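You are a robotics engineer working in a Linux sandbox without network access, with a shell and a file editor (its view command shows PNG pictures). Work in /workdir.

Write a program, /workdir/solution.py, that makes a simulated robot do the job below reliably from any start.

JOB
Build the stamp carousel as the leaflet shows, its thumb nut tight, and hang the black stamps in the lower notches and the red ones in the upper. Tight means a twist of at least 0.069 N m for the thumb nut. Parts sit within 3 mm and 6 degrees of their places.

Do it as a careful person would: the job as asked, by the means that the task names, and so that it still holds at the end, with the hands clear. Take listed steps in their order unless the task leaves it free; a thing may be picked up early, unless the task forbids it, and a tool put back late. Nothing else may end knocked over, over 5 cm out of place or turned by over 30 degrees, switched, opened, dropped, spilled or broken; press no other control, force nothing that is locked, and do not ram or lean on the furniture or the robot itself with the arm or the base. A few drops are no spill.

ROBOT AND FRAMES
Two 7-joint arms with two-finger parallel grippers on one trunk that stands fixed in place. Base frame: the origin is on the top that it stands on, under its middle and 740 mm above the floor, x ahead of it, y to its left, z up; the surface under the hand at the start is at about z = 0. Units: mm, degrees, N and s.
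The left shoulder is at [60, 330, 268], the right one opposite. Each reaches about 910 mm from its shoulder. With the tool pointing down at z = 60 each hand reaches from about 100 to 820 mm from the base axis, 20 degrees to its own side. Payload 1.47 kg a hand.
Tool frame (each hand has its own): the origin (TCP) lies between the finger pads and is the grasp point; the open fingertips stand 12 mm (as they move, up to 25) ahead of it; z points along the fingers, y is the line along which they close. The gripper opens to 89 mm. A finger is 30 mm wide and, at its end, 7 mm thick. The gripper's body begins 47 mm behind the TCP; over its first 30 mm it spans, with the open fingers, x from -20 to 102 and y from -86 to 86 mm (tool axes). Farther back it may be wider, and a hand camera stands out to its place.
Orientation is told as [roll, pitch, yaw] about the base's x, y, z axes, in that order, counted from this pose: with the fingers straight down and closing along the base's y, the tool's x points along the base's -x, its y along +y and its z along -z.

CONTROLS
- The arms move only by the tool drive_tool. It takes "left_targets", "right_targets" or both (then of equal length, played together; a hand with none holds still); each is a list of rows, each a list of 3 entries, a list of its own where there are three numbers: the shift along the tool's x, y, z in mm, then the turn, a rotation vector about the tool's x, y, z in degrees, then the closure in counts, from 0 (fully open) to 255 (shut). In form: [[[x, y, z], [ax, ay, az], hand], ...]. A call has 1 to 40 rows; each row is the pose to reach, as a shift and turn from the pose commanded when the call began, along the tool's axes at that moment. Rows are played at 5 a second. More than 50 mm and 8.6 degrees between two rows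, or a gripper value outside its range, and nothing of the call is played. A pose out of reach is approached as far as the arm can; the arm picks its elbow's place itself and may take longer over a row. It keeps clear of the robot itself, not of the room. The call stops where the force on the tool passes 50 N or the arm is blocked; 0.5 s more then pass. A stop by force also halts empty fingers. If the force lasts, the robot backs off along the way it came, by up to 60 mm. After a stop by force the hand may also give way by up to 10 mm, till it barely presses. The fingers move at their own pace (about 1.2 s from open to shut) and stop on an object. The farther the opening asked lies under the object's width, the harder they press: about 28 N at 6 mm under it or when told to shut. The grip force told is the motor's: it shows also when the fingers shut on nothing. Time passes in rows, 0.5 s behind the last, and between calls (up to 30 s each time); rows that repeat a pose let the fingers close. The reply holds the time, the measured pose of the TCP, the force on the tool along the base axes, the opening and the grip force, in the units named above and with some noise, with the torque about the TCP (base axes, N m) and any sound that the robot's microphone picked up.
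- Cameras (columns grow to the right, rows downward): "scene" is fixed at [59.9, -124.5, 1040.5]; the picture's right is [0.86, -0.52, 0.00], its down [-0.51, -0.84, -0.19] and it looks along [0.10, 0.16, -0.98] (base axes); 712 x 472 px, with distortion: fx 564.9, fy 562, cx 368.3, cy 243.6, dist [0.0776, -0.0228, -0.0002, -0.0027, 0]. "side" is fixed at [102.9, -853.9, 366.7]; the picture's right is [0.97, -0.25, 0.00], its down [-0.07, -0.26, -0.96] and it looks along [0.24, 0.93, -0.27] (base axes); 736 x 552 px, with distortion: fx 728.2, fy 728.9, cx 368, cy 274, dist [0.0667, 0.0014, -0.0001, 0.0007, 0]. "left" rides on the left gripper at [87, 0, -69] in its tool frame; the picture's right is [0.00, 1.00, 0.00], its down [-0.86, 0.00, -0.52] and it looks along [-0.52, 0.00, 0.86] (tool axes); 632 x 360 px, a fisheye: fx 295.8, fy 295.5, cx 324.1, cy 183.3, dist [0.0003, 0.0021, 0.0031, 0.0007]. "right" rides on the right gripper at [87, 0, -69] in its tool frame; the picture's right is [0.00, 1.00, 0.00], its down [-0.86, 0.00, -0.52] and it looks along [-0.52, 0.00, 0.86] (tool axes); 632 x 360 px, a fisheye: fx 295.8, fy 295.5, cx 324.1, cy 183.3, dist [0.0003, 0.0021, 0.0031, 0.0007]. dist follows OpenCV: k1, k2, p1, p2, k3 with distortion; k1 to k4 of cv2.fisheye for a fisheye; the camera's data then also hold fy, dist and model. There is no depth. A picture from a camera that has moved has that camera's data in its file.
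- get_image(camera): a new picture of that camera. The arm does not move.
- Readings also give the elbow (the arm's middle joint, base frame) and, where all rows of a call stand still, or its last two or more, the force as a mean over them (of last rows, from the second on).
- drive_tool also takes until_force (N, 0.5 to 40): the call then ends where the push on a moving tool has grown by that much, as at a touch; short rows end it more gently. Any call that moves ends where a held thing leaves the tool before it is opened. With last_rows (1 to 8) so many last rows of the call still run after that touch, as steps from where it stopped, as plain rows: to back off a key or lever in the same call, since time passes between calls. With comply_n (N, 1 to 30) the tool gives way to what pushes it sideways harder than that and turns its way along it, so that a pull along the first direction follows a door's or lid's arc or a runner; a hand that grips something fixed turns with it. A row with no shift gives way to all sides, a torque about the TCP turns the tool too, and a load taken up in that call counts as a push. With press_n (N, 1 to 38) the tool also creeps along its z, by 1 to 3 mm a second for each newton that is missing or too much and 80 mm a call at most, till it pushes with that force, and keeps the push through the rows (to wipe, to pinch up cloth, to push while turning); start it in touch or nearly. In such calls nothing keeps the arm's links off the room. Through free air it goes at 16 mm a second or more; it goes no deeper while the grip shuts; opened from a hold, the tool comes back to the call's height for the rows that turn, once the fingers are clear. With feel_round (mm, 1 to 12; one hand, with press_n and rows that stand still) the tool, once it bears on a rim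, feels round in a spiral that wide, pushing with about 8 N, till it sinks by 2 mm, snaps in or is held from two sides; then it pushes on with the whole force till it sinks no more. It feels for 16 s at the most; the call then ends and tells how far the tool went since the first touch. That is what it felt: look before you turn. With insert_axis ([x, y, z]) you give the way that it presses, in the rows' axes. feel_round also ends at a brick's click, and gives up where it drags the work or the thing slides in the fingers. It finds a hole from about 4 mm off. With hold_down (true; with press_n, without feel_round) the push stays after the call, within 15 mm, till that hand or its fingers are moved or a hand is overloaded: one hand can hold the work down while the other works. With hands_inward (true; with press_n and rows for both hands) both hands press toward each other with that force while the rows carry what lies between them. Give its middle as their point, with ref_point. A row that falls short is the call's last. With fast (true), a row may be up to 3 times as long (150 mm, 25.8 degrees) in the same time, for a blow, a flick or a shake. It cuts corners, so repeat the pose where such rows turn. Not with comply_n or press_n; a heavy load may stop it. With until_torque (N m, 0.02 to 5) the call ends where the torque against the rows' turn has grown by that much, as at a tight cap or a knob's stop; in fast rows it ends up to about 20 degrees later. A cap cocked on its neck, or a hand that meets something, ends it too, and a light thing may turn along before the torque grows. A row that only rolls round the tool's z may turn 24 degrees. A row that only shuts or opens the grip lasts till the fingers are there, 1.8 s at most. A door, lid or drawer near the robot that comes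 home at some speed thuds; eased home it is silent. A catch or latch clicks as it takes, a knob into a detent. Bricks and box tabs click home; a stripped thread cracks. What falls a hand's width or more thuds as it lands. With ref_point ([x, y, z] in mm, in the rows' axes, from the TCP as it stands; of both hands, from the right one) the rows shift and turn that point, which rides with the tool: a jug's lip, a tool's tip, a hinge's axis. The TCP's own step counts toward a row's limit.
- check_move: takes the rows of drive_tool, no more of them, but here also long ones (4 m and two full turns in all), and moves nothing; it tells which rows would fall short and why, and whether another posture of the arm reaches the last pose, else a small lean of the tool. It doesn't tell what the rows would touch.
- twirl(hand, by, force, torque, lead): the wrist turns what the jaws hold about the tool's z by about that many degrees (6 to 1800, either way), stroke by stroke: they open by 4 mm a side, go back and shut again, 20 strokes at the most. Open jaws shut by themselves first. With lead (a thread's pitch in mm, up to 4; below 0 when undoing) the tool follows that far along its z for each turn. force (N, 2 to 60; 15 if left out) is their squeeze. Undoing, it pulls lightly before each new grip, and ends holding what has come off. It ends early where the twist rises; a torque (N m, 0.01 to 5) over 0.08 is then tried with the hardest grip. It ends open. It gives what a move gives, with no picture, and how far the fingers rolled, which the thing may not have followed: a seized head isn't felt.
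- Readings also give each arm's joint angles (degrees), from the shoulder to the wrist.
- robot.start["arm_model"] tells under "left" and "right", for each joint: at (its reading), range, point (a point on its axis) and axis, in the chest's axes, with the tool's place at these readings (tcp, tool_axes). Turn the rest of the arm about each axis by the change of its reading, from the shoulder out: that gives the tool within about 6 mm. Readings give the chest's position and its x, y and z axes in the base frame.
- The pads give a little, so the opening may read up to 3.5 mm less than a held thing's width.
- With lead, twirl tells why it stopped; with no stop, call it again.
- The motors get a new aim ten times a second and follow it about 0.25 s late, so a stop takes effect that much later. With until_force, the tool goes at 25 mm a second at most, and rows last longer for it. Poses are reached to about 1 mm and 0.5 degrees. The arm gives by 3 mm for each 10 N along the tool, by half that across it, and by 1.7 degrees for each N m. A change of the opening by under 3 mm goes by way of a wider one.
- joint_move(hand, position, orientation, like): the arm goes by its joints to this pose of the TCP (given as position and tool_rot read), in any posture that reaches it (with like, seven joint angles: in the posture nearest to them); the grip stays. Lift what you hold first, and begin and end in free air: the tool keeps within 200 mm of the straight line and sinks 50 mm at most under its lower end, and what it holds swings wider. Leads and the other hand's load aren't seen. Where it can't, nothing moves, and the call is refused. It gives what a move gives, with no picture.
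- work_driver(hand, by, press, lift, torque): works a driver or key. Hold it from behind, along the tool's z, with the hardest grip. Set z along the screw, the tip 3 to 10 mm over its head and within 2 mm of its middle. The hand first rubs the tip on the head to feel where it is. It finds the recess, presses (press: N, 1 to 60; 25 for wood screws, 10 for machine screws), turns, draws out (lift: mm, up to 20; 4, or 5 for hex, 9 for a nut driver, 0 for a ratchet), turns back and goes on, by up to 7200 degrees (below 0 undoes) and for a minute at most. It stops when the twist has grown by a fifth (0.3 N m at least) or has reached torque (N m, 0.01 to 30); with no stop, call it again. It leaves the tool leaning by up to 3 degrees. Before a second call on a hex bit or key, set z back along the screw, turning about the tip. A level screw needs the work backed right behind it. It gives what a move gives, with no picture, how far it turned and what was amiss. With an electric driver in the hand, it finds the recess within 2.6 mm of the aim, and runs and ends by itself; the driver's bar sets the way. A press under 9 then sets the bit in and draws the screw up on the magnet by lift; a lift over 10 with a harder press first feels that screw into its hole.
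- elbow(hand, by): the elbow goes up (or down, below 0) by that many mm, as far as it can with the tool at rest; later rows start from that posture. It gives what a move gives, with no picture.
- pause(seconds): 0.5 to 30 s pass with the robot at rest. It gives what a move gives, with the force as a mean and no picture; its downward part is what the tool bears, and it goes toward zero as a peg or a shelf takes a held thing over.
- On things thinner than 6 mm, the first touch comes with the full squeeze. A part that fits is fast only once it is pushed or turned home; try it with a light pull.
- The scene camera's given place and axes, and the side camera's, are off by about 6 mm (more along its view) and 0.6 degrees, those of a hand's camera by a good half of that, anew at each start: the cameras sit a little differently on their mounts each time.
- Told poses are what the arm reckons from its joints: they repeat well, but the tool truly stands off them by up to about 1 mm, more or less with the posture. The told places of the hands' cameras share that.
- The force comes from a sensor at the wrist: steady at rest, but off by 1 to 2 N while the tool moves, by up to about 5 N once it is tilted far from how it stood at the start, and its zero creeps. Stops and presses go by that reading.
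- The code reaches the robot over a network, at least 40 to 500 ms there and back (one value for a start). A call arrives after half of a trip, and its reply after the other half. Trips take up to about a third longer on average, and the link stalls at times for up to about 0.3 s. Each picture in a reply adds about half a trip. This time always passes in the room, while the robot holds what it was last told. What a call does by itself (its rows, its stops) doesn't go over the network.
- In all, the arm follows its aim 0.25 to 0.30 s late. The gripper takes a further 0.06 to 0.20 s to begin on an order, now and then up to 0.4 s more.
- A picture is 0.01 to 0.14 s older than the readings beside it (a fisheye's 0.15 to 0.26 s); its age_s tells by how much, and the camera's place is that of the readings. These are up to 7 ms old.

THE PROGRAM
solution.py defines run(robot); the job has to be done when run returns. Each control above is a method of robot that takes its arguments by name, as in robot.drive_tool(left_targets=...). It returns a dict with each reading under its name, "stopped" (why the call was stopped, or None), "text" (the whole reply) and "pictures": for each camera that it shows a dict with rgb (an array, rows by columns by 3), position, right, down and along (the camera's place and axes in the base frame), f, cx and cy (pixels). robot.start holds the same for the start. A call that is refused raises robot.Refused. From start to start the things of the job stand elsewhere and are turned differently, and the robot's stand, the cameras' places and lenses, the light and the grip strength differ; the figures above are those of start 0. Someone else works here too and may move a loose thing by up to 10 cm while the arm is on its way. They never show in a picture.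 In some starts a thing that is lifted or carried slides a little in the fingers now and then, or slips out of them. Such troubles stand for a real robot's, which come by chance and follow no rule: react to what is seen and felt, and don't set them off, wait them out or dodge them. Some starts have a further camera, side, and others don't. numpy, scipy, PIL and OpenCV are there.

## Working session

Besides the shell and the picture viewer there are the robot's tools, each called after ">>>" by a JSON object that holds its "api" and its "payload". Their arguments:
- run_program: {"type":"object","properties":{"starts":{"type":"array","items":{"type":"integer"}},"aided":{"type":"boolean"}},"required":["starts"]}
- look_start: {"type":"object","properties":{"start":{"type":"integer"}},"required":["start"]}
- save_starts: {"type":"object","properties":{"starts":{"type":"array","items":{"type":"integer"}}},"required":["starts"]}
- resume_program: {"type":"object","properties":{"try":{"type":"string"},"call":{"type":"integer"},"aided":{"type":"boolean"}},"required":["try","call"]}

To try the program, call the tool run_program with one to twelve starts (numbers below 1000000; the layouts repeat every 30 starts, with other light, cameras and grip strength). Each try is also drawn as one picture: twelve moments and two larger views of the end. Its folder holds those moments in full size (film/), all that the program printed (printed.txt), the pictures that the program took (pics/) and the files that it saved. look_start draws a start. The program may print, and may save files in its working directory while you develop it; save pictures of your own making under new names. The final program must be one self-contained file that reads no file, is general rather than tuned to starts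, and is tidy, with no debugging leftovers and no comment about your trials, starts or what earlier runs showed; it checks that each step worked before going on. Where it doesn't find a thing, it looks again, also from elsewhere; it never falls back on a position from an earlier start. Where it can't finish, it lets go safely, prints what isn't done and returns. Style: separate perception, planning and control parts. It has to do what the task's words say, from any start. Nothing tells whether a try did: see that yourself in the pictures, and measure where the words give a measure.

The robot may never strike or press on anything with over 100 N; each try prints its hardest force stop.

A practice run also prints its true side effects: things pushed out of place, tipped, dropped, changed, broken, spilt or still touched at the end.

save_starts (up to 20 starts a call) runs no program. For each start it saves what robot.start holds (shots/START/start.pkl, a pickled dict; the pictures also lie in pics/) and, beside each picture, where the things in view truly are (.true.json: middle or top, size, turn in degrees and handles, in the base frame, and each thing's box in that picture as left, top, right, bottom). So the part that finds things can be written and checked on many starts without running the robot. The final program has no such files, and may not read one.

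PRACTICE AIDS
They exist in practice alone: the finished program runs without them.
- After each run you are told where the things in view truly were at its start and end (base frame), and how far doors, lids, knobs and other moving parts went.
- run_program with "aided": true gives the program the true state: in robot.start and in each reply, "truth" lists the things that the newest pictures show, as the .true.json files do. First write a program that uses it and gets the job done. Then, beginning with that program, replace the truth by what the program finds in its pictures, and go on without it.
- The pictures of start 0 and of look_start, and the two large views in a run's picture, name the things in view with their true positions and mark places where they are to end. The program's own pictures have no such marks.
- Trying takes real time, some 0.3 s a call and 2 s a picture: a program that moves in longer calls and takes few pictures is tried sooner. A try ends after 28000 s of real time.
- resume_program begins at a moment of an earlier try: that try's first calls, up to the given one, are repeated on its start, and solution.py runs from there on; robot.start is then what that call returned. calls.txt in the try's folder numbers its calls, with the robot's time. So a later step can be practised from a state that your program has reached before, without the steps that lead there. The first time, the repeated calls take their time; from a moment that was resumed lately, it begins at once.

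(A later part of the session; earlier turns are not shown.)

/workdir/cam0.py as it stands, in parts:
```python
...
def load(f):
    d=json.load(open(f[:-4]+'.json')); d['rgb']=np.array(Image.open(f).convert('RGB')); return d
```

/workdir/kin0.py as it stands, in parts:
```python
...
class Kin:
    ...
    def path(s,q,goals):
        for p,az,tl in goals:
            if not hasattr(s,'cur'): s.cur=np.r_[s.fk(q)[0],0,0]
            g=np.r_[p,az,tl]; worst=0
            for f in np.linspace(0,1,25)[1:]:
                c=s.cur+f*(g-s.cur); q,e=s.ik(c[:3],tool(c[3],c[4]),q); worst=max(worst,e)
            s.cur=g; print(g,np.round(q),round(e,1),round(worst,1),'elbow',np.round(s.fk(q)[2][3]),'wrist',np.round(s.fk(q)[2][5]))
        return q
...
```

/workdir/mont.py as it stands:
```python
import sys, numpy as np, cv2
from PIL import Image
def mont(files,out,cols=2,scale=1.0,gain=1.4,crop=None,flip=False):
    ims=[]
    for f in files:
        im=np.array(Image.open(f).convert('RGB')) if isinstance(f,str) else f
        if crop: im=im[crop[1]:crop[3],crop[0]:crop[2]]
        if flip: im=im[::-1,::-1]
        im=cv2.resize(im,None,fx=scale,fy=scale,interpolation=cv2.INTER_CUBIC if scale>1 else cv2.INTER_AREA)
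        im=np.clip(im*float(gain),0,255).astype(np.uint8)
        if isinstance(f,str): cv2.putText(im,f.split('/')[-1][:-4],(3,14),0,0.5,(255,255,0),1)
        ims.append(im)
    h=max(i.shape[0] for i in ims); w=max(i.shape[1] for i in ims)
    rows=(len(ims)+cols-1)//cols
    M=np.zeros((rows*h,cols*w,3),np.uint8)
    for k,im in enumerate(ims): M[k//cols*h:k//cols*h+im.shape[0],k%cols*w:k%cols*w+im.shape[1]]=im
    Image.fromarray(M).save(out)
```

```bash
cd /workdir; cat > k1.py <<'EOF'
from kin0 import *
S=pickle.load(open('shots/0/start.pkl','rb'))
print('left'); k=Kin(S['arm_model']['left'])
k.path(k.q0,[((350,100,300),0,0),((350,100,300),120,0),((350,100,300),240,0),((356,93,250),270,42),((356,93,70),270,42),((356,93,280),270,42),((271,-16,280),240,42),((271,-16,80),240,42),((271,-16,280),240,42),
  ((294,230,250),240,35),((294,230,40),240,35),((294,230,40),270,35),((294,230,40),210,35),((294,230,250),240,35),((271,-16,250),240,35),((271,-16,110),240,35),((271,-16,280),240,0),((195,110,40),240,0),((165,214,50),240,0),((161,284,80),240,0)])
print('right'); k=Kin(S['arm_model']['right'])
k.path(k.q0,[((300,-50,300),0,0),((161,284,250),0,0),((161,284,80),0,0),((161,284,80),-90,0),((161,284,80),-180,0),((165,214,50),-180,0),((165,214,50),0,0),((195,110,40),0,0),((271,-16,230),0,0),((356,93,70),45,42),((271,-16,80),45,42),((294,230,250),45,35),((294,230,40),45,35),((294,230,40),30,35),((271,-16,110),45,35),
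 ((210,-324,80),0,0),((210,-324,80),-90,15),((210,-324,80),-180,15),((210,-324,80),-180,25),((208,-264,80),-180,15)])
EOF
python3 k1.py
```

```text
left
[350 100 300   0   0] [   6.  -24.   27.  126.   11.   76. -152.] 0.1 0.1 elbow [-19. 315. 555.] wrist [283. 136. 547.]
[350 100 300 120   0] [-19. -32.  45. 125.  23.  80. -43.] 0.1 0.1 elbow [-48. 255. 535.] wrist [277. 123. 547.]
[350 100 300 240   0] [-45. -53.  55. 123.  41.  94.  59.] 0.1 0.1 elbow [-65. 146. 467.] wrist [274.  99. 547.]
[356  93 250 270  42] [-43. -48.  47. 147.  74.  90.  66.] 0.2 0.2 elbow [-56. 169. 490.] wrist [287. 235. 454.]
[356  93  70 270  42] [-64. -32.  87. 154.  95.  67.  41.] 0.0 0.2 elbow [ 42. 171. 519.] wrist [306. 216. 292.]
[356  93 280 270  42] [-42. -48.  44. 144.  72.  92.  69.] 0.1 0.2 elbow [-60. 173. 491.] wrist [285. 238. 482.]
[271 -16 280 240  42] [-34. -43.  54. 134.  71.  98.  61.] 0.1 0.1 elbow [-63. 196. 503.] wrist [282. 136. 488.]
[271 -16  80 240  42] [-56. -37.  94. 145.  89.  77.  39.] 0.1 0.1 elbow [  3. 154. 501.] wrist [290. 113. 303.]
[271 -16 280 240  42] [-33. -42.  54. 134.  71.  97.  61.] 0.1 0.2 elbow [-63. 199. 506.] wrist [282. 137. 488.]
[294 230 250 240  35] [-44. -38.  32. 143.  40. 101.  34.] 0.2 0.2 elbow [-25. 208. 526.] wrist [302. 329. 488.]
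[294 230  40 240  35] [-50.  -4.  53. 159.  45.  52.  25.] 0.0 0.2 elbow [ 98. 311. 563.] wrist [309. 320. 282.]
[294 230  40 270  35] [-46. -18.  50. 169.  73.  52.  30.] 0.0 0.0 elbow [ 48. 260. 557.] wrist [255. 318. 280.]
[294 230  40 210  35] [-48.   7.  54. 150.  18.  56.  24.] 0.1 0.2 elbow [137. 351. 555.] wrist [352. 299. 282.]
[294 230 250 240  35] [-47. -39.  34. 143.  41. 102.  33.] 0.2 0.2 elbow [-22. 199. 522.] wrist [303. 328. 489.]
[271 -16 250 240  35] [-36. -48.  59. 135.  71.  95.  61.] 0.0 0.2 elbow [-76. 178. 485.] wrist [269. 113. 474.]
[271 -16 110 240  35] [-45. -46.  82. 144.  85.  81.  47.] 0.1 0.1 elbow [-48. 148. 478.] wrist [272.  98. 342.]
[271 -16 280 240   0] [-36. -60.  62. 118.  50.  97.  76.] 0.1 0.2 elbow [-108.  152.  438.] wrist [198.   5. 527.]
[195 110  40 240   0] [-10. -74.  84. 164.  79.  76.  66.] 0.0 0.0 elbow [-206.  230.  356.] wrist [119. 118. 287.]
[165 214  50 240   0] [ 14. -94.  75. 181.  75.  93.  69.] 35.2 35.2 elbow [-237.  352.  259.] wrist [ 78. 202. 303.]
[161 284  80 240   0] [  24. -116.    3.  181.    3.  106.   83.] 96.0 102.5 elbow [-202.  445.  187.] wrist [ 49. 327. 402.]
right
[300 -50 300   0   0] [  87.  -26.  -31.  126.  -13.   77. -118.] 0.1 0.1 elbow [  82. -417.  552.] wrist [ 264. -117.  547.]
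[161 284 250   0   0] [  95.   32.  -21.   71.   11.   79. -105.] 0.0 0.0 elbow [  62. -131.  490.] wrist [141. 211. 497.]
[161 284  80   0   0] [  95.   40.  -19.   87.   15.   55. -108.] 0.1 0.1 elbow [  56. -103.  460.] wrist [138. 212. 327.]
[161 284  80 -90   0] [107.  44. -35.  86.  28.  58. -26.] 0.0 0.0 elbow [ 20. -96. 448.] wrist [128. 215. 327.]
[ 161  284   80 -180    0] [116.  51. -50.  85.  42.  64.  58.] 0.0 0.0 elbow [-14. -89. 426.] wrist [120. 220. 327.]
[ 165  214   50 -180    0] [124.  44. -52. 105.  43.  53.  51.] 0.0 0.0 elbow [ -32. -119.  457.] wrist [118. 155. 297.]
[165 214  50   0   0] [  97.   31.  -20.  108.   15.   44. -111.] 0.1 0.2 elbow [  53. -135.  493.] wrist [138. 143. 297.]
[195 110  40   0   0] [  97.   18.  -23.  130.   13.   33. -117.] 0.0 0.0 elbow [  64. -191.  531.] wrist [161.  42. 287.]
[271 -16 230   0   0] [  91.  -21.  -31.  134.  -12.   64. -114.] 0.2 0.2 elbow [  88. -391.  558.] wrist [240. -86. 477.]
[356  93  70  45  42] [  61.   17.   -8.  127. -148.    7.  -25.] 0.0 0.1 elbow [ 133. -215.  533.] wrist [298. -10. 300.]
[271 -16  80  45  42] [  61.   -6.   -7.  156. -148.   13.  -25.] 0.1 0.1 elbow [  75. -316.  565.] wrist [ 213. -119.  310.]
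[294 230 250  45  35] [  63.    7.    6.  117.  -33.   27. -130.] 0.0 0.0 elbow [  95. -247.  552.] wrist [207.  60. 424.]
[294 230  40  45  35] [ 78.  33. -15. 114. -76.   5. -83.] 0.0 0.2 elbow [ 116. -136.  487.] wrist [253.  82. 248.]
[294 230  40  30  35] [ 80.  33. -12. 113. -65.  18. -78.] 0.0 0.0 elbow [ 105. -133.  487.] wrist [220. 101. 251.]
[271 -16 110  45  35] [  74.  -14.  -28.  158. -106.    6.  -76.] 0.0 0.0 elbow [  77. -360.  564.] wrist [ 233. -158.  322.]
[ 210 -324   80    0    0] [  48. -116.  -70.  181.  -69.  115. -130.] 7.2 37.0 elbow [ -86. -564.  156.] wrist [ 164. -388.  328.]
[ 210 -324   80  -90   15] [  77. -107.  -65.  179.  -70.  122.  -16.] 0.0 49.1 elbow [  42. -620.  203.] wrist [ 189. -331.  337.]
[ 210 -324   80 -180   15] [ 64. -95. -72. 170. -61. 107.  57.] 0.1 0.1 elbow [ -24. -616.  257.] wrist [ 234. -388.  329.]
[ 210 -324   80 -180   25] [ 73. -90. -77. 162. -56. 108.  59.] 0.0 0.0 elbow [  22. -625.  279.] wrist [ 279. -389.  320.]
[ 208 -264   80 -180   15] [ 80. -91. -73. 169. -59.  99.  71.] 0.0 0.0 elbow [  57. -627.  281.] wrist [ 248. -336.  325.]
```

```bash
cd /workdir; cat > lib0.py <<'EOF'
import numpy as np, pickle, time
from scipy.spatial.transform import Rotation as Rot
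R0=np.diag([-1.,1.,-1.])
def rpy2R(r): return Rot.from_euler('xyz',r,degrees=True).as_matrix()@R0
def tool(az,tilt=0.):
    return Rot.from_euler('z',az,degrees=True).as_matrix()@Rot.from_euler('y',-tilt,degrees=True).as_matrix()@R0
def counts(gap): return int(np.clip(round((88.8-gap)/0.349),0,255))
LOG=[]
class Arm:
    def __init__(s,robot,side,az=0,tilt=0,gap=89):
        s.r=robot; s.side=side; s.grip=counts(gap); s.last=robot.start; s.az=az; s.tilt=tilt; s.sync()
    def meas(s,rep=None):
        rep=rep or s.last
        return np.array(rep[s.side+'_position'],float), rpy2R(rep[s.side+'_tool_rot'])
    def sync(s): s.p,s.R=s.meas()
    def go(s,*ways,gap=None,step=40,astep=8,hold=0,**kw):
        if gap is not None: s.grip=counts(gap)
        cur=np.r_[s.p,s.az,s.tilt]; pts=[]
        for w in ways or [cur]:
            w=np.r_[w,cur[len(w):]]; d=w-cur
            n=max(1,int(np.ceil(max(np.linalg.norm(d[:3])/step,np.hypot(d[3],d[4])/astep))))
            pts+=[cur+d*k/n for k in range(1,n+1)]; cur=w
        pts+=[cur]*hold
        while pts:
            part,pts=pts[:40],pts[40:]
            rows=[[(s.R.T@(c[:3]-s.p)).tolist(),Rot.from_matrix(s.R.T@tool(c[3],c[4])).as_rotvec(degrees=True).tolist(),s.grip] for c in part]
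            rep=s.r.drive_tool(**{s.side+'_targets':rows},**kw); s.last=rep
            c=part[-1]; s.p,s.az,s.tilt=c[:3],c[3],c[4]; s.R=tool(c[3],c[4])
            s.show(rep)
            if rep['stopped']: s.sync(); break
        return rep
    def show(s,rep):
        mp,mR=s.meas(rep); LOG.append({k:v for k,v in rep.items() if k!='pictures'})
        f=lambda v,n=1:','.join(f'{x:.{n}f}' for x in v)
        print(s.side[0],rep['time_s'],f(s.p,0),f([s.az,s.tilt],0),'e',f(mp-s.p),'a',f(Rot.from_matrix(mR@s.R.T).as_rotvec(degrees=True)),'F',f(rep[s.side+'_contact_force']),'T',f(rep[s.side+'_torque'],2),'g',rep[s.side+'_finger_gap'],rep[s.side+'_grip_force'],'q',f(rep[s.side+'_joint angles'],0),rep['stopped'] or '')
        ex=[l for l in rep['text'].split('\n') if not l.startswith(('time_s','left_','right_','chest','left joints','right joints'))]
        if ex: print('   >>',ex)
def at(G,g,az,tilt):
    return [*(np.array(G,float)-tool(az,tilt)@np.array([g[0],0,g[1]])),az,tilt]
def pic(robot,*cams,show=None):
    for c in cams:
        r=robot.get_image(camera=c)
        if show and 'truth' in r:
            print('   truth',c,[(t['name'][:9],t['centre'],t['yaw'],t['tilt']) for t in r['truth'] if any(k in t['name'] for k in show)])
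    return r
EOF
cat lib0.py > solution.py; cat >> solution.py <<'EOF'
def run(robot):
    L=Arm(robot,'left'); R=Arm(robot,'right')
    T=robot.start['truth']
    def find(n): return [np.array(t['centre']) for t in T if n in t['name']]
    F=find('foot')[0]; S=find('sleeve')[0]; D=find('large')[0]
    L.go([350,120,300,0,0]); pic(robot,'left')
    L.go([280,260,220,90,0]); pic(robot,'left')
    L.go([200,170,220,180,0]); pic(robot,'left')
    L.go([270,80,260,240,0],gap=45); pic(robot,'left')
    g=(-2,12)
    L.go(at([S[0],S[1],130],g,255,40)); pic(robot,'left','side')
    L.go(at([S[0],S[1],55],g,255,40),step=20); pic(robot,'left','side')
    L.go(gap=13); pic(robot,'left')
    L.go(at([S[0],S[1],270],g,255,40),at([F[0],F[1],207+47+8],g,240,40)); pic(robot,'left','side',show=['foot','sleeve'])
    R.go([F[0]+10,F[1]-130,300,0,0]);
    R.go([F[0]-30,F[1]-130,280,30,0]); pic(robot,'right')
    L.go(at([F[0],F[1],207+47-8],g,240,40),step=3,until_force=3); pic(robot,'side',show=['foot','sleeve'])
    L.go(at([F[0],F[1],207+47-30],g,240,40),step=3,until_force=3); pic(robot,'side',show=['foot','sleeve'])
    L.go(at([F[0],F[1],207+47-80],g,240,40),step=5,until_force=4); pic(robot,'side',show=['foot','sleeve'])
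    L.go(at([F[0],F[1],60],g,240,40),step=5,until_force=4); pic(robot,'left','side',show=['foot','sleeve'])
EOF
```

```text
(no output)
```

>>> {"api": "run_program", "payload": {"starts": [0], "aided": true}}

```text
start 0: the program ran to its end; ended at 38 s after 31 calls; force stops 0; side effects: sc sleeve1 is still touched; picture: runs/005_start0/film.png
truly, at the start (base frame, mm): carousel foot middle [271.0, -16.0, 107.0], turned -87.0 degrees; spacer sleeve middle [356.0, 93.0, 41.0], turned -87.0 degrees; large notched disc middle [294.0, 230.0, 17.0], turned -87.0 degrees; black rubber stamp middle [202.0, -145.0, 41.0], turned -87.0 degrees; black rubber stamp middle [208.0, -264.0, 41.0], turned -87.0 degrees; black rubber stamp middle [280.0, -201.0, 41.0], turned -87.0 degrees; black rubber stamp middle [285.0, -321.0, 41.0], turned -87.0 degrees; black rubber stamp middle [352.0, -137.0, 41.0], turned -87.0 degrees; black rubber stamp middle [357.0, -257.0, 41.0], turned -87.0 degrees; spacer sleeve middle [161.0, 284.0, 41.0], turned -87.0 degrees; small notched disc middle [195.0, 110.0, 17.0], turned -87.0 degrees; red rubber stamp middle [205.0, -205.0, 41.0], turned -87.0 degrees; red rubber stamp middle [210.0, -324.0, 41.0], turned -87.0 degrees; red rubber stamp middle [277.0, -141.0, 41.0], turned -87.0 degrees; red rubber stamp middle [282.0, -261.0, 41.0], turned -87.0 degrees; thumb nut middle [165.0, 214.0, 26.0], turned -87.0 degrees
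truly, at the end (base frame, mm): carousel foot middle [271.0, -16.0, 107.0], turned -87.0 degrees; spacer sleeve middle [271.0, -16.0, 59.0], turned -98.0 degrees; large notched disc middle [294.0, 230.0, 17.0], turned -87.0 degrees; black rubber stamp middle [202.0, -145.0, 41.0], turned -87.0 degrees; black rubber stamp middle [208.0, -264.0, 41.0], turned -87.0 degrees; black rubber stamp middle [280.0, -201.0, 41.0], turned -87.0 degrees; black rubber stamp middle [285.0, -321.0, 41.0], turned -87.0 degrees; black rubber stamp middle [352.0, -137.0, 41.0], turned -87.0 degrees; black rubber stamp middle [357.0, -257.0, 41.0], turned -87.0 degrees; spacer sleeve middle [161.0, 284.0, 41.0], turned -87.0 degrees; small notched disc middle [195.0, 110.0, 17.0], turned -87.0 degrees; red rubber stamp middle [205.0, -205.0, 41.0], turned -87.0 degrees; red rubber stamp middle [210.0, -324.0, 41.0], turned -87.0 degrees; red rubber stamp middle [277.0, -141.0, 41.0], turned -87.0 degrees; red rubber stamp middle [282.0, -261.0, 41.0], turned -87.0 degrees; thumb nut middle [165.0, 214.0, 26.0], turned -87.0 degrees
q -78,-43,93,146,88,84,32 
l 18.0 358,102,63 255,40 e -0.3,-0.3,-0.1 a 0.1,0.0,0.0 F 0.6,0.3,0.3 T 0.00,0.05,-0.05 g 16.8 13.6 q -77,-43,93,147,88,83,32 
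l 21.1 276,-8,270 240,40 e -0.6,-0.3,-0.7 a -0.1,0.1,-0.1 F 0.1,0.4,0.1 T -0.02,-0.01,0.01 g 16.8 12.9 q -43,-53,57,134,75,107,57 
   truth left [('carousel ', [271.0, -16.0, 107.0], -87.0, 0), ('spacer sl', [270.0, -16.0, 247.0], -98.0, 1), ('spacer sl', [161.0, 284.0, 41.0], -87.0, 0)]
   truth side [('carousel ', [271.0, -16.0, 107.0], -87.0, 0), ('spacer sl', [271.0, -16.0, 247.0], -98.0, 1), ('spacer sl', [161.0, 284.0, 41.0], -87.0, 0)]
r 23.3 281,-146,300 0,0 e -0.1,0.1,-0.1 a -0.2,-0.1,0.1 F -0.3,-0.1,-0.2 T 0.03,-0.05,0.00 g 88.8 0.1 q 77,-44,-26,138,-18,84,-121 
r 24.8 241,-146,280 30,0 e 0.2,0.2,-0.5 a 0.2,-0.2,-0.1 F -0.2,-0.2,0.1 T 0.03,-0.01,0.00 g 88.8 0.0 q 85,-52,-27,144,-21,84,-141 
l 27.1 276,-8,254 240,40 e 0.2,-0.2,-0.6 a -0.2,0.1,0.0 F 0.2,0.2,-0.3 T -0.03,0.02,-0.01 g 16.8 13.4 q -43,-53,59,136,76,105,56 
   truth side [('carousel ', [271.0, -16.0, 107.0], -87.0, 0), ('spacer sl', [271.0, -16.0, 231.0], -98.0, 1), ('spacer sl', [161.0, 284.0, 41.0], -87.0, 0)]
l 29.6 276,-8,232 240,40 e -0.2,0.1,-0.2 a -0.2,0.0,0.1 F 0.5,0.0,0.1 T 0.00,0.00,-0.02 g 16.8 12.7 q -44,-53,62,138,78,104,54 
   truth side [('carousel ', [271.0, -16.0, 107.0], -87.0, 0), ('spacer sl', [271.0, -16.0, 209.0], -98.0, 1), ('spacer sl', [161.0, 284.0, 41.0], -87.0, 0)]
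l 32.6 276,-8,182 240,40 e -0.0,-0.4,-0.2 a -0.1,0.1,0.0 F 0.3,-0.1,0.1 T 0.04,0.00,-0.03 g 16.8 13.2 q -46,-53,70,142,82,99,49 
   truth side [('carousel ', [271.0, -16.0, 107.0], -87.0, 0), ('spacer sl', [271.0, -16.0, 160.0], -98.0, 1), ('spacer sl', [161.0, 284.0, 41.0], -87.0, 0)]
l 38.0 276,-8,68 240,40 e 0.1,-0.3,12.6 a -0.1,0.1,0.0 F 0.0,0.4,0.2 T -0.01,-0.01,-0.01 g 16.8 13.5 q -55,-54,89,145,94,92,39 stopped in row 22 (left hand): the force on the tool changed by as much as was asked; the commanded pose now lies on the row's line, as far along as the tool got
   >> ["stopped in row 22 (left hand): the force on the tool changed by as much as was asked; the commanded pose now lies on the row's line, as far along as the tool got"]
   truth left [('carousel ', [271.0, -16.0, 107.0], -87.0, 0), ('spacer sl', [271.0, -16.0, 59.0], -98.0, 0), ('spacer sl', [161.0, 284.0, 41.0], -87.0, 0)]
   truth side [('carousel ', [271.0, -16.0, 107.0], -87.0, 0), ('spacer sl', [271.0, -16.0, 59.0], -98.0, 0), ('spacer sl', [161.0, 284.0, 41.0], -87.0, 0)]
```

```bash
cd /workdir; head -12 runs/005_start0/printed.txt; python3 -c "
from mont import *; import glob
f=sorted(glob.glob('runs/005_start0/pics/*.png')); print([x.split('/')[-1] for x in f])
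l=[x for x in f if 'left' in x or 'right' in x][6:]
s=[np.array(Image.open(x))[40:400,40:672] for x in f if 'side' in x]
mont(l+[s[2],s[-1]],'tmp/a.png',2,1.2,gain=1.5)
"
```

```text
l 1.9 350,120,300 0,0 e 0.1,0.3,-0.6 a -0.1,-0.1,0.1 F 0.1,0.0,0.1 T 0.01,0.03,0.00 g 88.8 0.2 q 6,-26,24,128,11,76,-154 
l 5.2 280,260,220 90,0 e -0.4,0.0,-0.6 a -0.2,-0.1,0.2 F -0.1,0.2,0.3 T -0.03,-0.02,0.00 g 88.8 0.1 q -14,-57,25,157,21,78,-94 
l 8.6 200,170,220 180,0 e -0.5,-0.1,-0.1 a -0.1,-0.2,0.3 F 0.2,0.5,0.1 T -0.08,0.03,-0.01 g 88.8 0.1 q -23,-88,42,155,44,106,-6 
l 11.4 270,80,260 240,0 e -0.4,-0.6,0.0 a 0.2,-0.0,-0.2 F 0.2,0.1,-0.3 T -0.02,0.02,0.00 g 45.6 0.0 q -37,-73,53,134,51,102,59 
l 13.6 358,102,138 255,40 e 0.3,-0.6,0.1 a -0.0,0.2,0.0 F 0.4,0.1,0.0 T -0.03,0.04,-0.04 g 45.6 0.0 q -66,-44,75,145,79,90,41 
l 15.8 358,102,63 255,40 e -0.1,-0.1,-0.8 a 0.0,0.1,-0.0 F 0.3,0.2,0.1 T -0.01,0.03,-0.02 g 45.6 0.0 q -78,-43,93,146,88,84,32 
l 18.0 358,102,63 255,40 e -0.3,-0.3,-0.1 a 0.1,0.0,0.0 F 0.6,0.3,0.3 T 0.00,0.05,-0.05 g 16.8 13.6 q -77,-43,93,147,88,83,32 
l 21.1 276,-8,270 240,40 e -0.6,-0.3,-0.7 a -0.1,0.1,-0.1 F 0.1,0.4,0.1 T -0.02,-0.01,0.01 g 16.8 12.9 q -43,-53,57,134,75,107,57 
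   truth left [('carousel ', [271.0, -16.0, 107.0], -87.0, 0), ('spacer sl', [270.0, -16.0, 247.0], -98.0, 1), ('spacer sl', [161.0, 284.0, 41.0], -87.0, 0)]
   truth side [('carousel ', [271.0, -16.0, 107.0], -87.0, 0), ('spacer sl', [271.0, -16.0, 247.0], -98.0, 1), ('spacer sl', [161.0, 284.0, 41.0], -87.0, 0)]
r 23.3 281,-146,300 0,0 e -0.1,0.1,-0.1 a -0.2,-0.1,0.1 F -0.3,-0.1,-0.2 T 0.03,-0.05,0.00 g 88.8 0.1 q 77,-44,-26,138,-18,84,-121 
r 24.8 241,-146,280 30,0 e 0.2,0.2,-0.5 a 0.2,-0.2,-0.1 F -0.2,-0.2,0.1 T 0.03,-0.01,0.00 g 88.8 0.0 q 85,-52,-27,144,-21,84,-141 
['000_left.png', '000_right.png', '000_scene.png', '000_side.png', '002_left.png', '005_left.png', '007_left.png', '010_left.png', '012_left.png', '013_side.png', '015_left.png', '016_side.png', '019_left.png', '021_left.png', '022_side.png', '026_right.png', '028_side.png', '031_side.png', '033_side.png', '036_left.png', '037_side.png']
```

View /workdir/tmp/a.png

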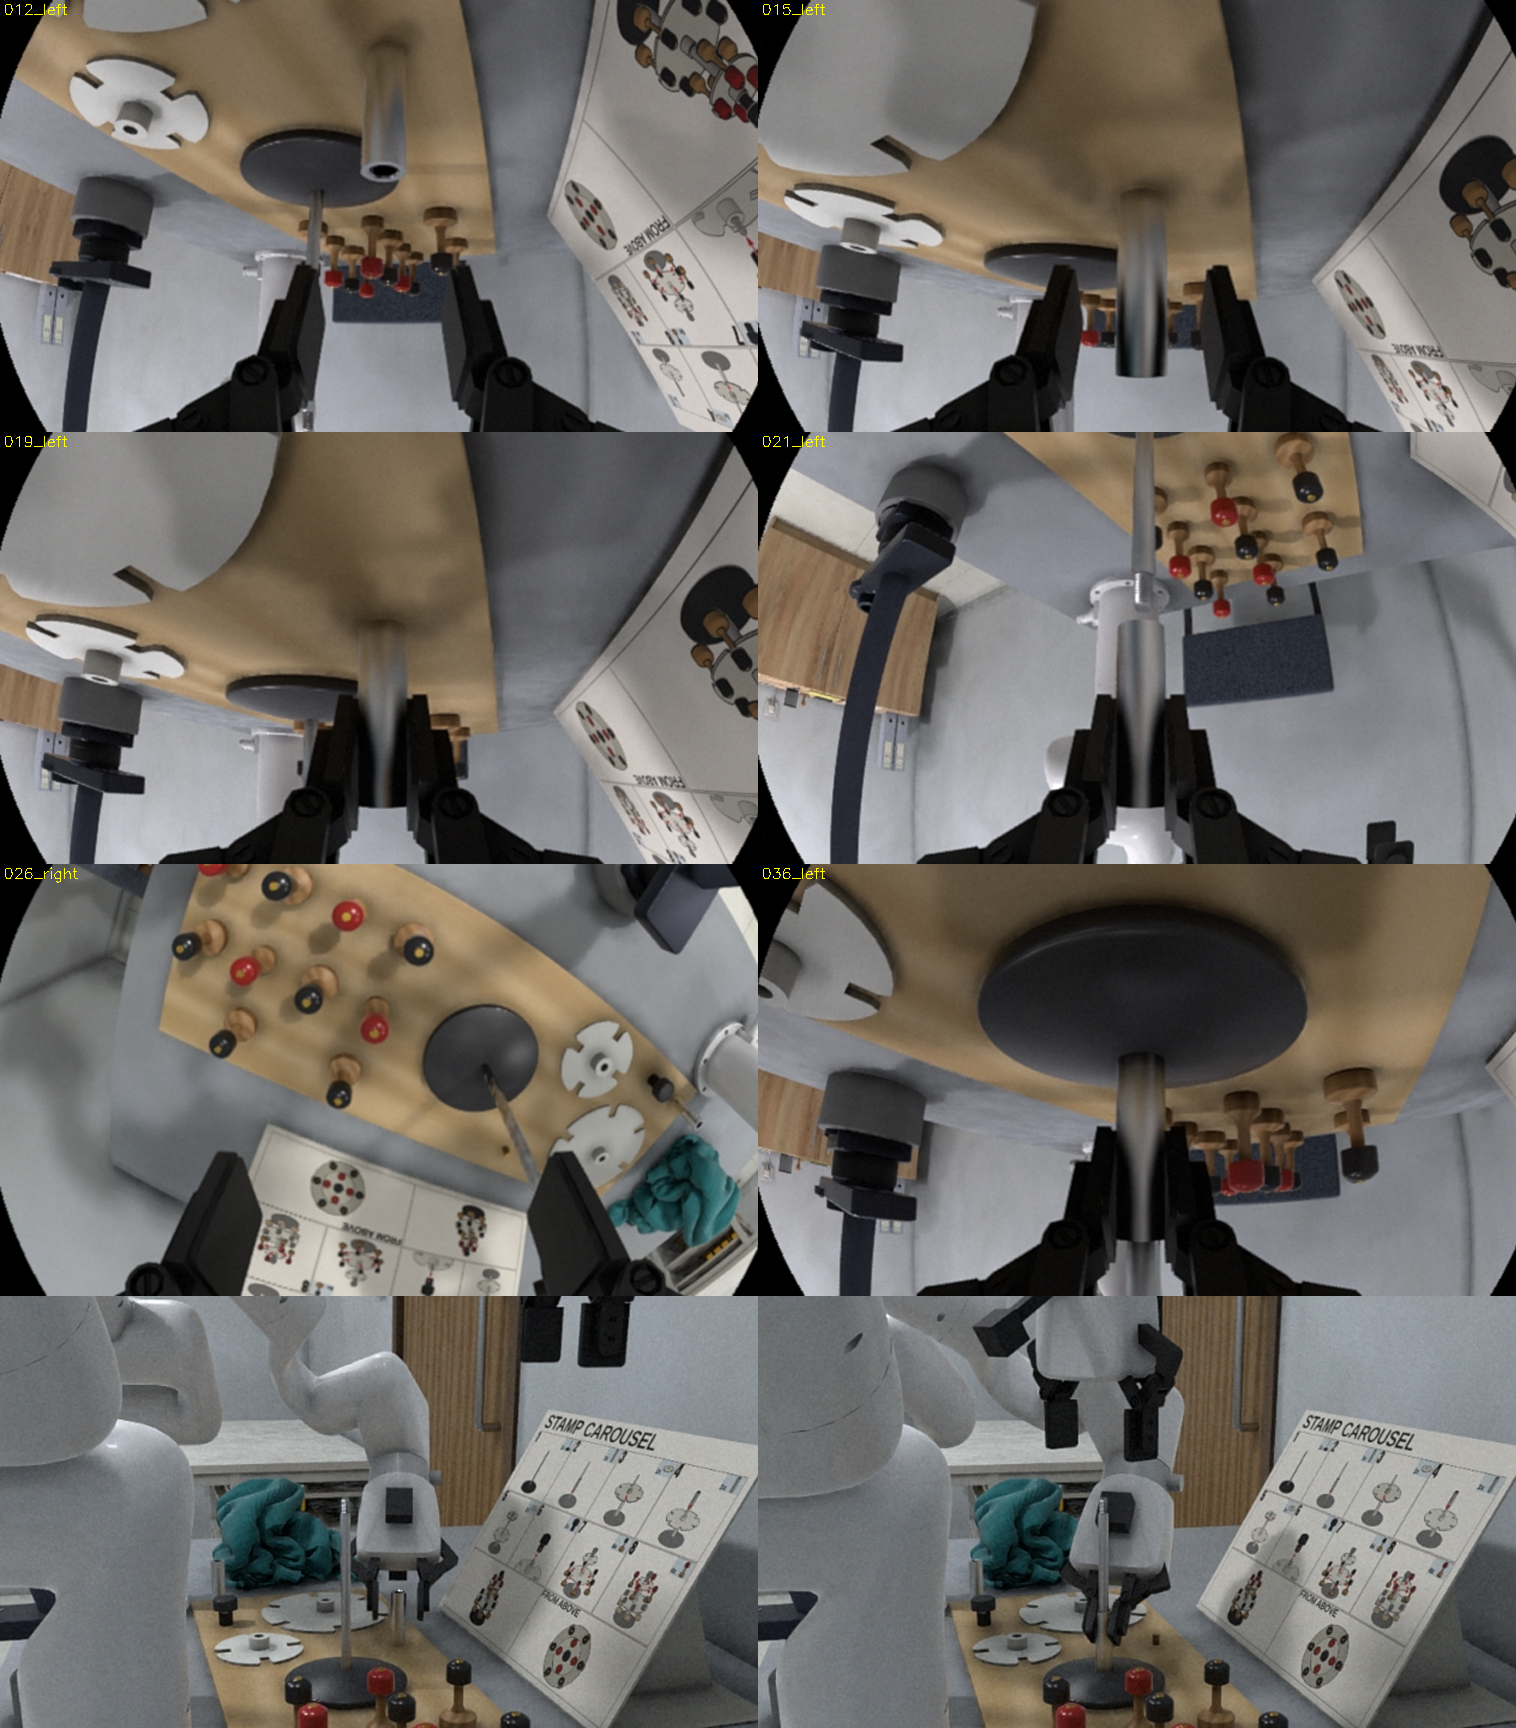

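```bash
cd /workdir
tail -3 runs/005_start0/calls.txt; cat lib0.py > solution.py; cat >> solution.py <<'EOF'
def run(robot):
    R=Arm(robot,'right',30,0) if 'right_position' in robot.start else None
    L=Arm(robot,'left',240,40,13)
    F=[271,-16]; D=[294,230]; S=[161,284]; d=[195,110]; N=[165,214]
    L.go(gap=45)
    L.go(L.p-60*L.R[:,2],[*(L.p-60*L.R[:,2])[:2],200]); pic(robot,'left',show=['foot','sleeve'])
    R.go([330,-230,320,0,0])
    g=(9.6,20.8)
    L.go(at([*D,120],g,240,35)); pic(robot,'left')
    L.go(at([*D,60],g,240,35)); pic(robot,'left')
    L.go(at([*D,16],g,240,35),step=5,until_force=4); pic(robot,'left','side',show=['large'])
    L.go(at([*D,20],g,240,35),gap=17,hold=3); pic(robot,'left',show=['large'])
    L.go(at([*D,230],g,240,35),at([*F,207+12+8],g,240,35)); pic(robot,'left','side',show=['foot','large'])
    L.go(at([*F,190],g,240,35),step=3,until_force=3); pic(robot,'side',show=['foot','large'])
    L.go(at([*F,95],g,240,35),step=5,until_force=4); pic(robot,'left','side',show=['foot','large'])
    L.go(gap=45)
    L.go(L.p-60*L.R[:,2],[*(L.p-60*L.R[:,2])[:2],250]); pic(robot,'left',show=['foot','large'])
    L.go([350,330,350,240,0])
    R.go([270,-16,330,0,0]); pic(robot,'right')
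    R.go([200,200,300,-90,0],gap=45); pic(robot,'right','side','scene')
    R.go([*S,150,-90,0]); pic(robot,'right','side','scene')
EOF
```

```text
29 38.0 s drive_tool
30 38.1 s get_image
31 38.4 s get_image
```

>>> {"api": "resume_program", "payload": {"try": "runs/005_start0", "call": 29, "aided": true}}

```text
start 0: the program ran to its end; ended at 79 s after 35 calls; force stops 0; side effects: none; picture: runs/006_start0/film.png
truly, at the start (base frame, mm): carousel foot middle [271.0, -16.0, 107.0], turned -87.0 degrees; spacer sleeve middle [356.0, 93.0, 41.0], turned -87.0 degrees; large notched disc middle [294.0, 230.0, 17.0], turned -87.0 degrees; black rubber stamp middle [202.0, -145.0, 41.0], turned -87.0 degrees; black rubber stamp middle [208.0, -264.0, 41.0], turned -87.0 degrees; black rubber stamp middle [280.0, -201.0, 41.0], turned -87.0 degrees; black rubber stamp middle [285.0, -321.0, 41.0], turned -87.0 degrees; black rubber stamp middle [352.0, -137.0, 41.0], turned -87.0 degrees; black rubber stamp middle [357.0, -257.0, 41.0], turned -87.0 degrees; spacer sleeve middle [161.0, 284.0, 41.0], turned -87.0 degrees; small notched disc middle [195.0, 110.0, 17.0], turned -87.0 degrees; red rubber stamp middle [205.0, -205.0, 41.0], turned -87.0 degrees; red rubber stamp middle [210.0, -324.0, 41.0], turned -87.0 degrees; red rubber stamp middle [277.0, -141.0, 41.0], turned -87.0 degrees; red rubber stamp middle [282.0, -261.0, 41.0], turned -87.0 degrees; thumb nut middle [165.0, 214.0, 26.0], turned -87.0 degrees
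truly, at the end (base frame, mm): carousel foot middle [271.0, -16.0, 107.0], turned -87.0 degrees; spacer sleeve middle [271.0, -16.0, 59.0], turned -98.0 degrees; large notched disc middle [271.0, -16.0, 100.0], turned -87.0 degrees; black rubber stamp middle [202.0, -145.0, 41.0], turned -87.0 degrees; black rubber stamp middle [208.0, -264.0, 41.0], turned -87.0 degrees; black rubber stamp middle [280.0, -201.0, 41.0], turned -87.0 degrees; black rubber stamp middle [285.0, -321.0, 41.0], turned -87.0 degrees; black rubber stamp middle [352.0, -137.0, 41.0], turned -87.0 degrees; black rubber stamp middle [357.0, -257.0, 41.0], turned -87.0 degrees; spacer sleeve middle [161.0, 284.0, 41.0], turned -87.0 degrees; small notched disc middle [195.0, 110.0, 17.0], turned -87.0 degrees; red rubber stamp middle [205.0, -205.0, 41.0], turned -87.0 degrees; red rubber stamp middle [210.0, -324.0, 41.0], turned -87.0 degrees; red rubber stamp middle [277.0, -141.0, 41.0], turned -87.0 degrees; red rubber stamp middle [282.0, -261.0, 41.0], turned -87.0 degrees; thumb nut middle [165.0, 214.0, 26.0], turned -87.0 degrees
4.0, 230.0, 17.0], -87.0, 0)]
l 55.3 273,-12,250 240,35 e -0.9,-0.2,0.9 a 0.1,0.0,-0.2 F -0.2,0.4,-0.6 T -0.03,-0.05,0.02 g 23.2 27.5 q -49,-65,59,134,80,114,56 
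   truth left [('carousel ', [271.0, -16.0, 107.0], -87.0, 0), ('large not', [270.0, -16.0, 224.0], -87.0, 0)]
   truth side [('carousel ', [271.0, -16.0, 107.0], -87.0, 0), ('large not', [270.0, -16.0, 224.0], -87.0, 0)]
l 59.1 273,-12,213 240,35 e -0.5,-0.3,0.5 a 0.1,0.0,-0.1 F 0.4,0.0,-0.8 T 0.01,-0.03,0.00 g 23.2 27.3 q -48,-66,64,138,83,111,54 
   truth side [('carousel ', [271.0, -16.0, 107.0], -87.0, 0), ('large not', [270.0, -16.0, 187.0], -87.0, 0)]
l 64.1 273,-12,118 240,35 e -0.0,-0.2,8.7 a 0.0,0.1,-0.1 F -0.3,0.1,0.9 T -0.04,0.02,0.00 g 23.2 26.6 q -49,-68,77,143,92,104,48 stopped in row 20 (left hand): the force on the tool changed by as much as was asked; the commanded pose now lies on the row's line, as far along as the tool got
   >> ["stopped in row 20 (left hand): the force on the tool changed by as much as was asked; the commanded pose now lies on the row's line, as far along as the tool got"]
   truth left [('carousel ', [271.0, -16.0, 107.0], -87.0, 0), ('large not', [271.0, -16.0, 100.0], -87.0, 0)]
   truth side [('carousel ', [271.0, -16.0, 107.0], -87.0, 0), ('large not', [271.0, -16.0, 100.0], -87.0, 0)]
l 66.1 273,-13,126 240,35 e -1.0,0.4,0.1 a 0.1,0.0,-0.1 F 0.1,0.2,0.4 T 0.00,-0.01,0.00 g 44.8 0.1 q -49,-68,77,143,92,104,48 
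l 67.8 290,17,250 240,35 e -0.8,1.0,0.3 a 0.0,-0.2,0.1 F 0.4,0.2,0.4 T -0.01,0.03,-0.02 g 44.8 0.1 q -52,-63,58,135,76,114,51 
   truth left [('carousel ', [271.0, -16.0, 107.0], -87.0, 0), ('large not', [271.0, -16.0, 100.0], -87.0, 0)]
l 70.6 350,330,350 240,0 e -1.6,0.6,1.1 a 0.0,0.0,0.2 F -0.4,0.1,0.1 T -0.02,-0.07,-0.01 g 44.8 0.0 q -70,-57,38,126,32,102,21 
r 73.4 270,-16,330 0,0 e 0.9,-1.0,-0.7 a -0.3,-0.1,-0.2 F -0.2,0.3,-0.2 T -0.04,-0.01,0.00 g 88.8 0.1 q 85,-22,-24,120,-9,81,-115 
r 75.9 200,200,300 -90,0 e 26.6,-79.2,9.2 a -0.3,-0.1,32.8 F -0.2,0.2,-0.3 T -0.06,-0.03,0.00 g 45.6 0.0 q 83,0,-14,103,-0,77,-53 
   >> ['right hand out of reach, approached as far as the arm can: row 8 (row 8: the arm would meet the other arm; short by 7.0 mm and 3.0 degrees)']
r 78.5 161,284,150 -90,0 e 65.4,-163.1,158.9 a -0.4,-0.0,32.8 F -0.2,0.4,-0.1 T -0.06,-0.03,0.01 g 45.6 0.0 q 83,0,-14,103,-0,77,-53 
   >> ['right hand out of reach, approached as far as the arm can: row 1 (row 1: the arm would meet the other arm; short by 35.0 mm and 0.0 degrees)']
```

```bash
cd /workdir; head -16 runs/006_start0/printed.txt | cut -c1-220; cat runs/006_start0/calls.txt | tr '\n' ';' ; python3 -c "
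from mont import *; import glob
f=sorted(glob.glob('runs/006_start0/pics/*.png')); print([x.split('/')[-1] for x in f])
l=[x for x in f if 'left' in x]
s=[np.array(Image.open(x))[40:400,40:672] for x in f if 'side' in x]
sc=[np.array(Image.open(x))[0:360,40:672] for x in f if 'scene' in x]
mont(l[-7:]+[s[-6],s[-5],s[-3],s[-1],sc[-1]],'tmp/a.png',3,1.0,gain=1.5)
"
```

```text
l 39.4 276,-8,80 240,40 e 0.1,-0.2,-0.1 a -0.1,-0.0,0.1 F 0.0,0.3,-0.1 T -0.05,-0.01,0.01 g 45.2 0.1 q -55,-54,89,145,94,92,39 
l 40.9 295,25,200 240,40 e -0.7,0.4,1.2 a -0.1,-0.1,0.1 F 0.3,-0.1,0.1 T 0.01,0.02,-0.05 g 45.2 0.0 q -50,-52,66,140,77,103,46 
   truth left [('carousel ', [271.0, -16.0, 107.0], -87.0, 0), ('spacer sl', [271.0, -16.0, 59.0], -98.0, 0), ('spacer sl', [161.0, 284.0, 41.0], -87.0, 0)]
r 42.7 330,-230,320 0,0 e 0.0,-0.7,-0.1 a -0.2,0.1,-0.3 F 0.0,0.2,-0.4 T -0.02,0.01,0.00 g 88.8 0.1 q 71,-48,-33,133,-24,90,-132 
l 44.8 296,234,143 240,35 e -1.1,0.4,0.6 a 0.0,0.1,-0.1 F 0.2,-0.3,0.4 T 0.06,-0.02,-0.04 g 45.2 0.1 q -69,-45,60,152,54,97,16 
l 46.1 296,234,83 240,35 e -0.1,-0.7,0.9 a -0.1,0.2,-0.2 F 0.4,-0.1,0.3 T 0.02,0.02,-0.04 g 45.2 0.0 q -76,-39,74,154,60,85,13 
l 48.9 296,234,39 240,35 e 0.1,-0.2,1.7 a 0.0,0.1,-0.2 F -0.2,0.1,0.6 T 0.01,-0.04,0.00 g 45.2 0.2 q -86,-35,88,155,65,77,9 
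   truth left [('large not', [294.0, 230.0, 17.0], -87.0, 0)]
   truth side [('large not', [294.0, 230.0, 17.0], -87.0, 0)]
l 51.5 296,234,43 240,35 e 0.2,-0.0,0.7 a 0.1,0.0,-0.1 F 0.1,0.2,0.3 T -0.03,-0.02,-0.01 g 23.2 27.0 q -85,-35,87,155,65,78,9 
   truth left [('large not', [294.0, 230.0, 17.0], -87.0, 0)]
l 55.3 273,-12,250 240,35 e -0.9,-0.2,0.9 a 0.1,0.0,-0.2 F -0.2,0.4,-0.6 T -0.03,-0.05,0.02 g 23.2 27.5 q -49,-65,59,134,80,114,56 
   truth left [('carousel ', [271.0, -16.0, 107.0], -87.0, 0), ('large not', [270.0, -16.0, 224.0], -87.0, 0)]
   truth side [('carousel ', [271.0, -16.0, 107.0], -87.0, 0), ('large not', [270.0, -16.0, 224.0], -87.0, 0)]
l 59.1 273,-12,213 240,35 e -0.5,-0.3,0.5 a 0.1,0.0,-0.1 F 0.4,0.0,-0.8 T 0.01,-0.03,0.00 g 23.2 27.3 q -48,-66,64,138,83,111,54 
   truth side [('carousel ', [271.0, -16.0, 107.0], -87.0, 0), ('large not', [270.0, -16.0, 187.0], -87.0, 0)]
1 1.9 s drive_tool;2 2.0 s get_image;3 5.2 s drive_tool;4 5.4 s get_image;5 8.6 s drive_tool;6 8.7 s get_image;7 11.4 s drive_tool;8 11.6 s get_image;9 13.6 s drive_tool;10 13.7 s get_image;11 14.2 s get_image;12 15.8 s drive_tool;13 16.0 s get_image;14 16.2 s get_image;15 18.0 s drive_tool;16 18.2 s get_image;17 21.1 s drive_tool;18 21.3 s get_image;19 21.5 s get_image;20 23.3 s drive_tool;21 24.8 s drive_tool;22 25.0 s get_image;23 27.1 s drive_tool;24 27.2 s get_image;25 29.6 s drive_tool;26 29.7 s get_image;27 32.6 s drive_tool;28 32.7 s get_image;29 38.0 s drive_tool;30 39.4 s drive_tool;31 40.9 s drive_tool;32 41.1 s get_image;33 42.7 s drive_tool;34 44.8 s drive_tool;35 44.9 s get_image;36 46.1 s drive_tool;37 46.3 s get_image;38 48.9 s drive_tool;39 49.1 s get_image;40 49.3 s get_image;41 51.5 s drive_tool;42 51.8 s get_image;43 55.3 s drive_tool;44 55.5 s get_image;45 55.7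 s get_image;46 59.1 s drive_tool;47 59.3 s get_image;48 64.1 s drive_tool;49 64.2 s get_image;50 64.6 s get_image;51 66.1 s drive_tool;52 67.8 s drive_tool;53 68.0 s get_image;54 70.6 s drive_tool;55 73.4 s drive_tool;56 73.5 s get_image;57 75.9 s drive_tool;58 76.0 s get_image;59 76.3 s get_image;60 76.7 s get_image;61 78.5 s drive_tool;62 78.7 s get_image;63 78.9 s get_image;64 79.2 s get_image;['039_left.png', '043_left.png', '045_left.png', '047_left.png', '048_side.png', '051_left.png', '053_left.png', '054_side.png', '057_side.png', '059_left.png', '061_side.png', '064_left.png', '068_right.png', '071_right.png', '072_side.png', '073_scene.png', '075_right.png', '076_side.png', '077_scene.png']
```

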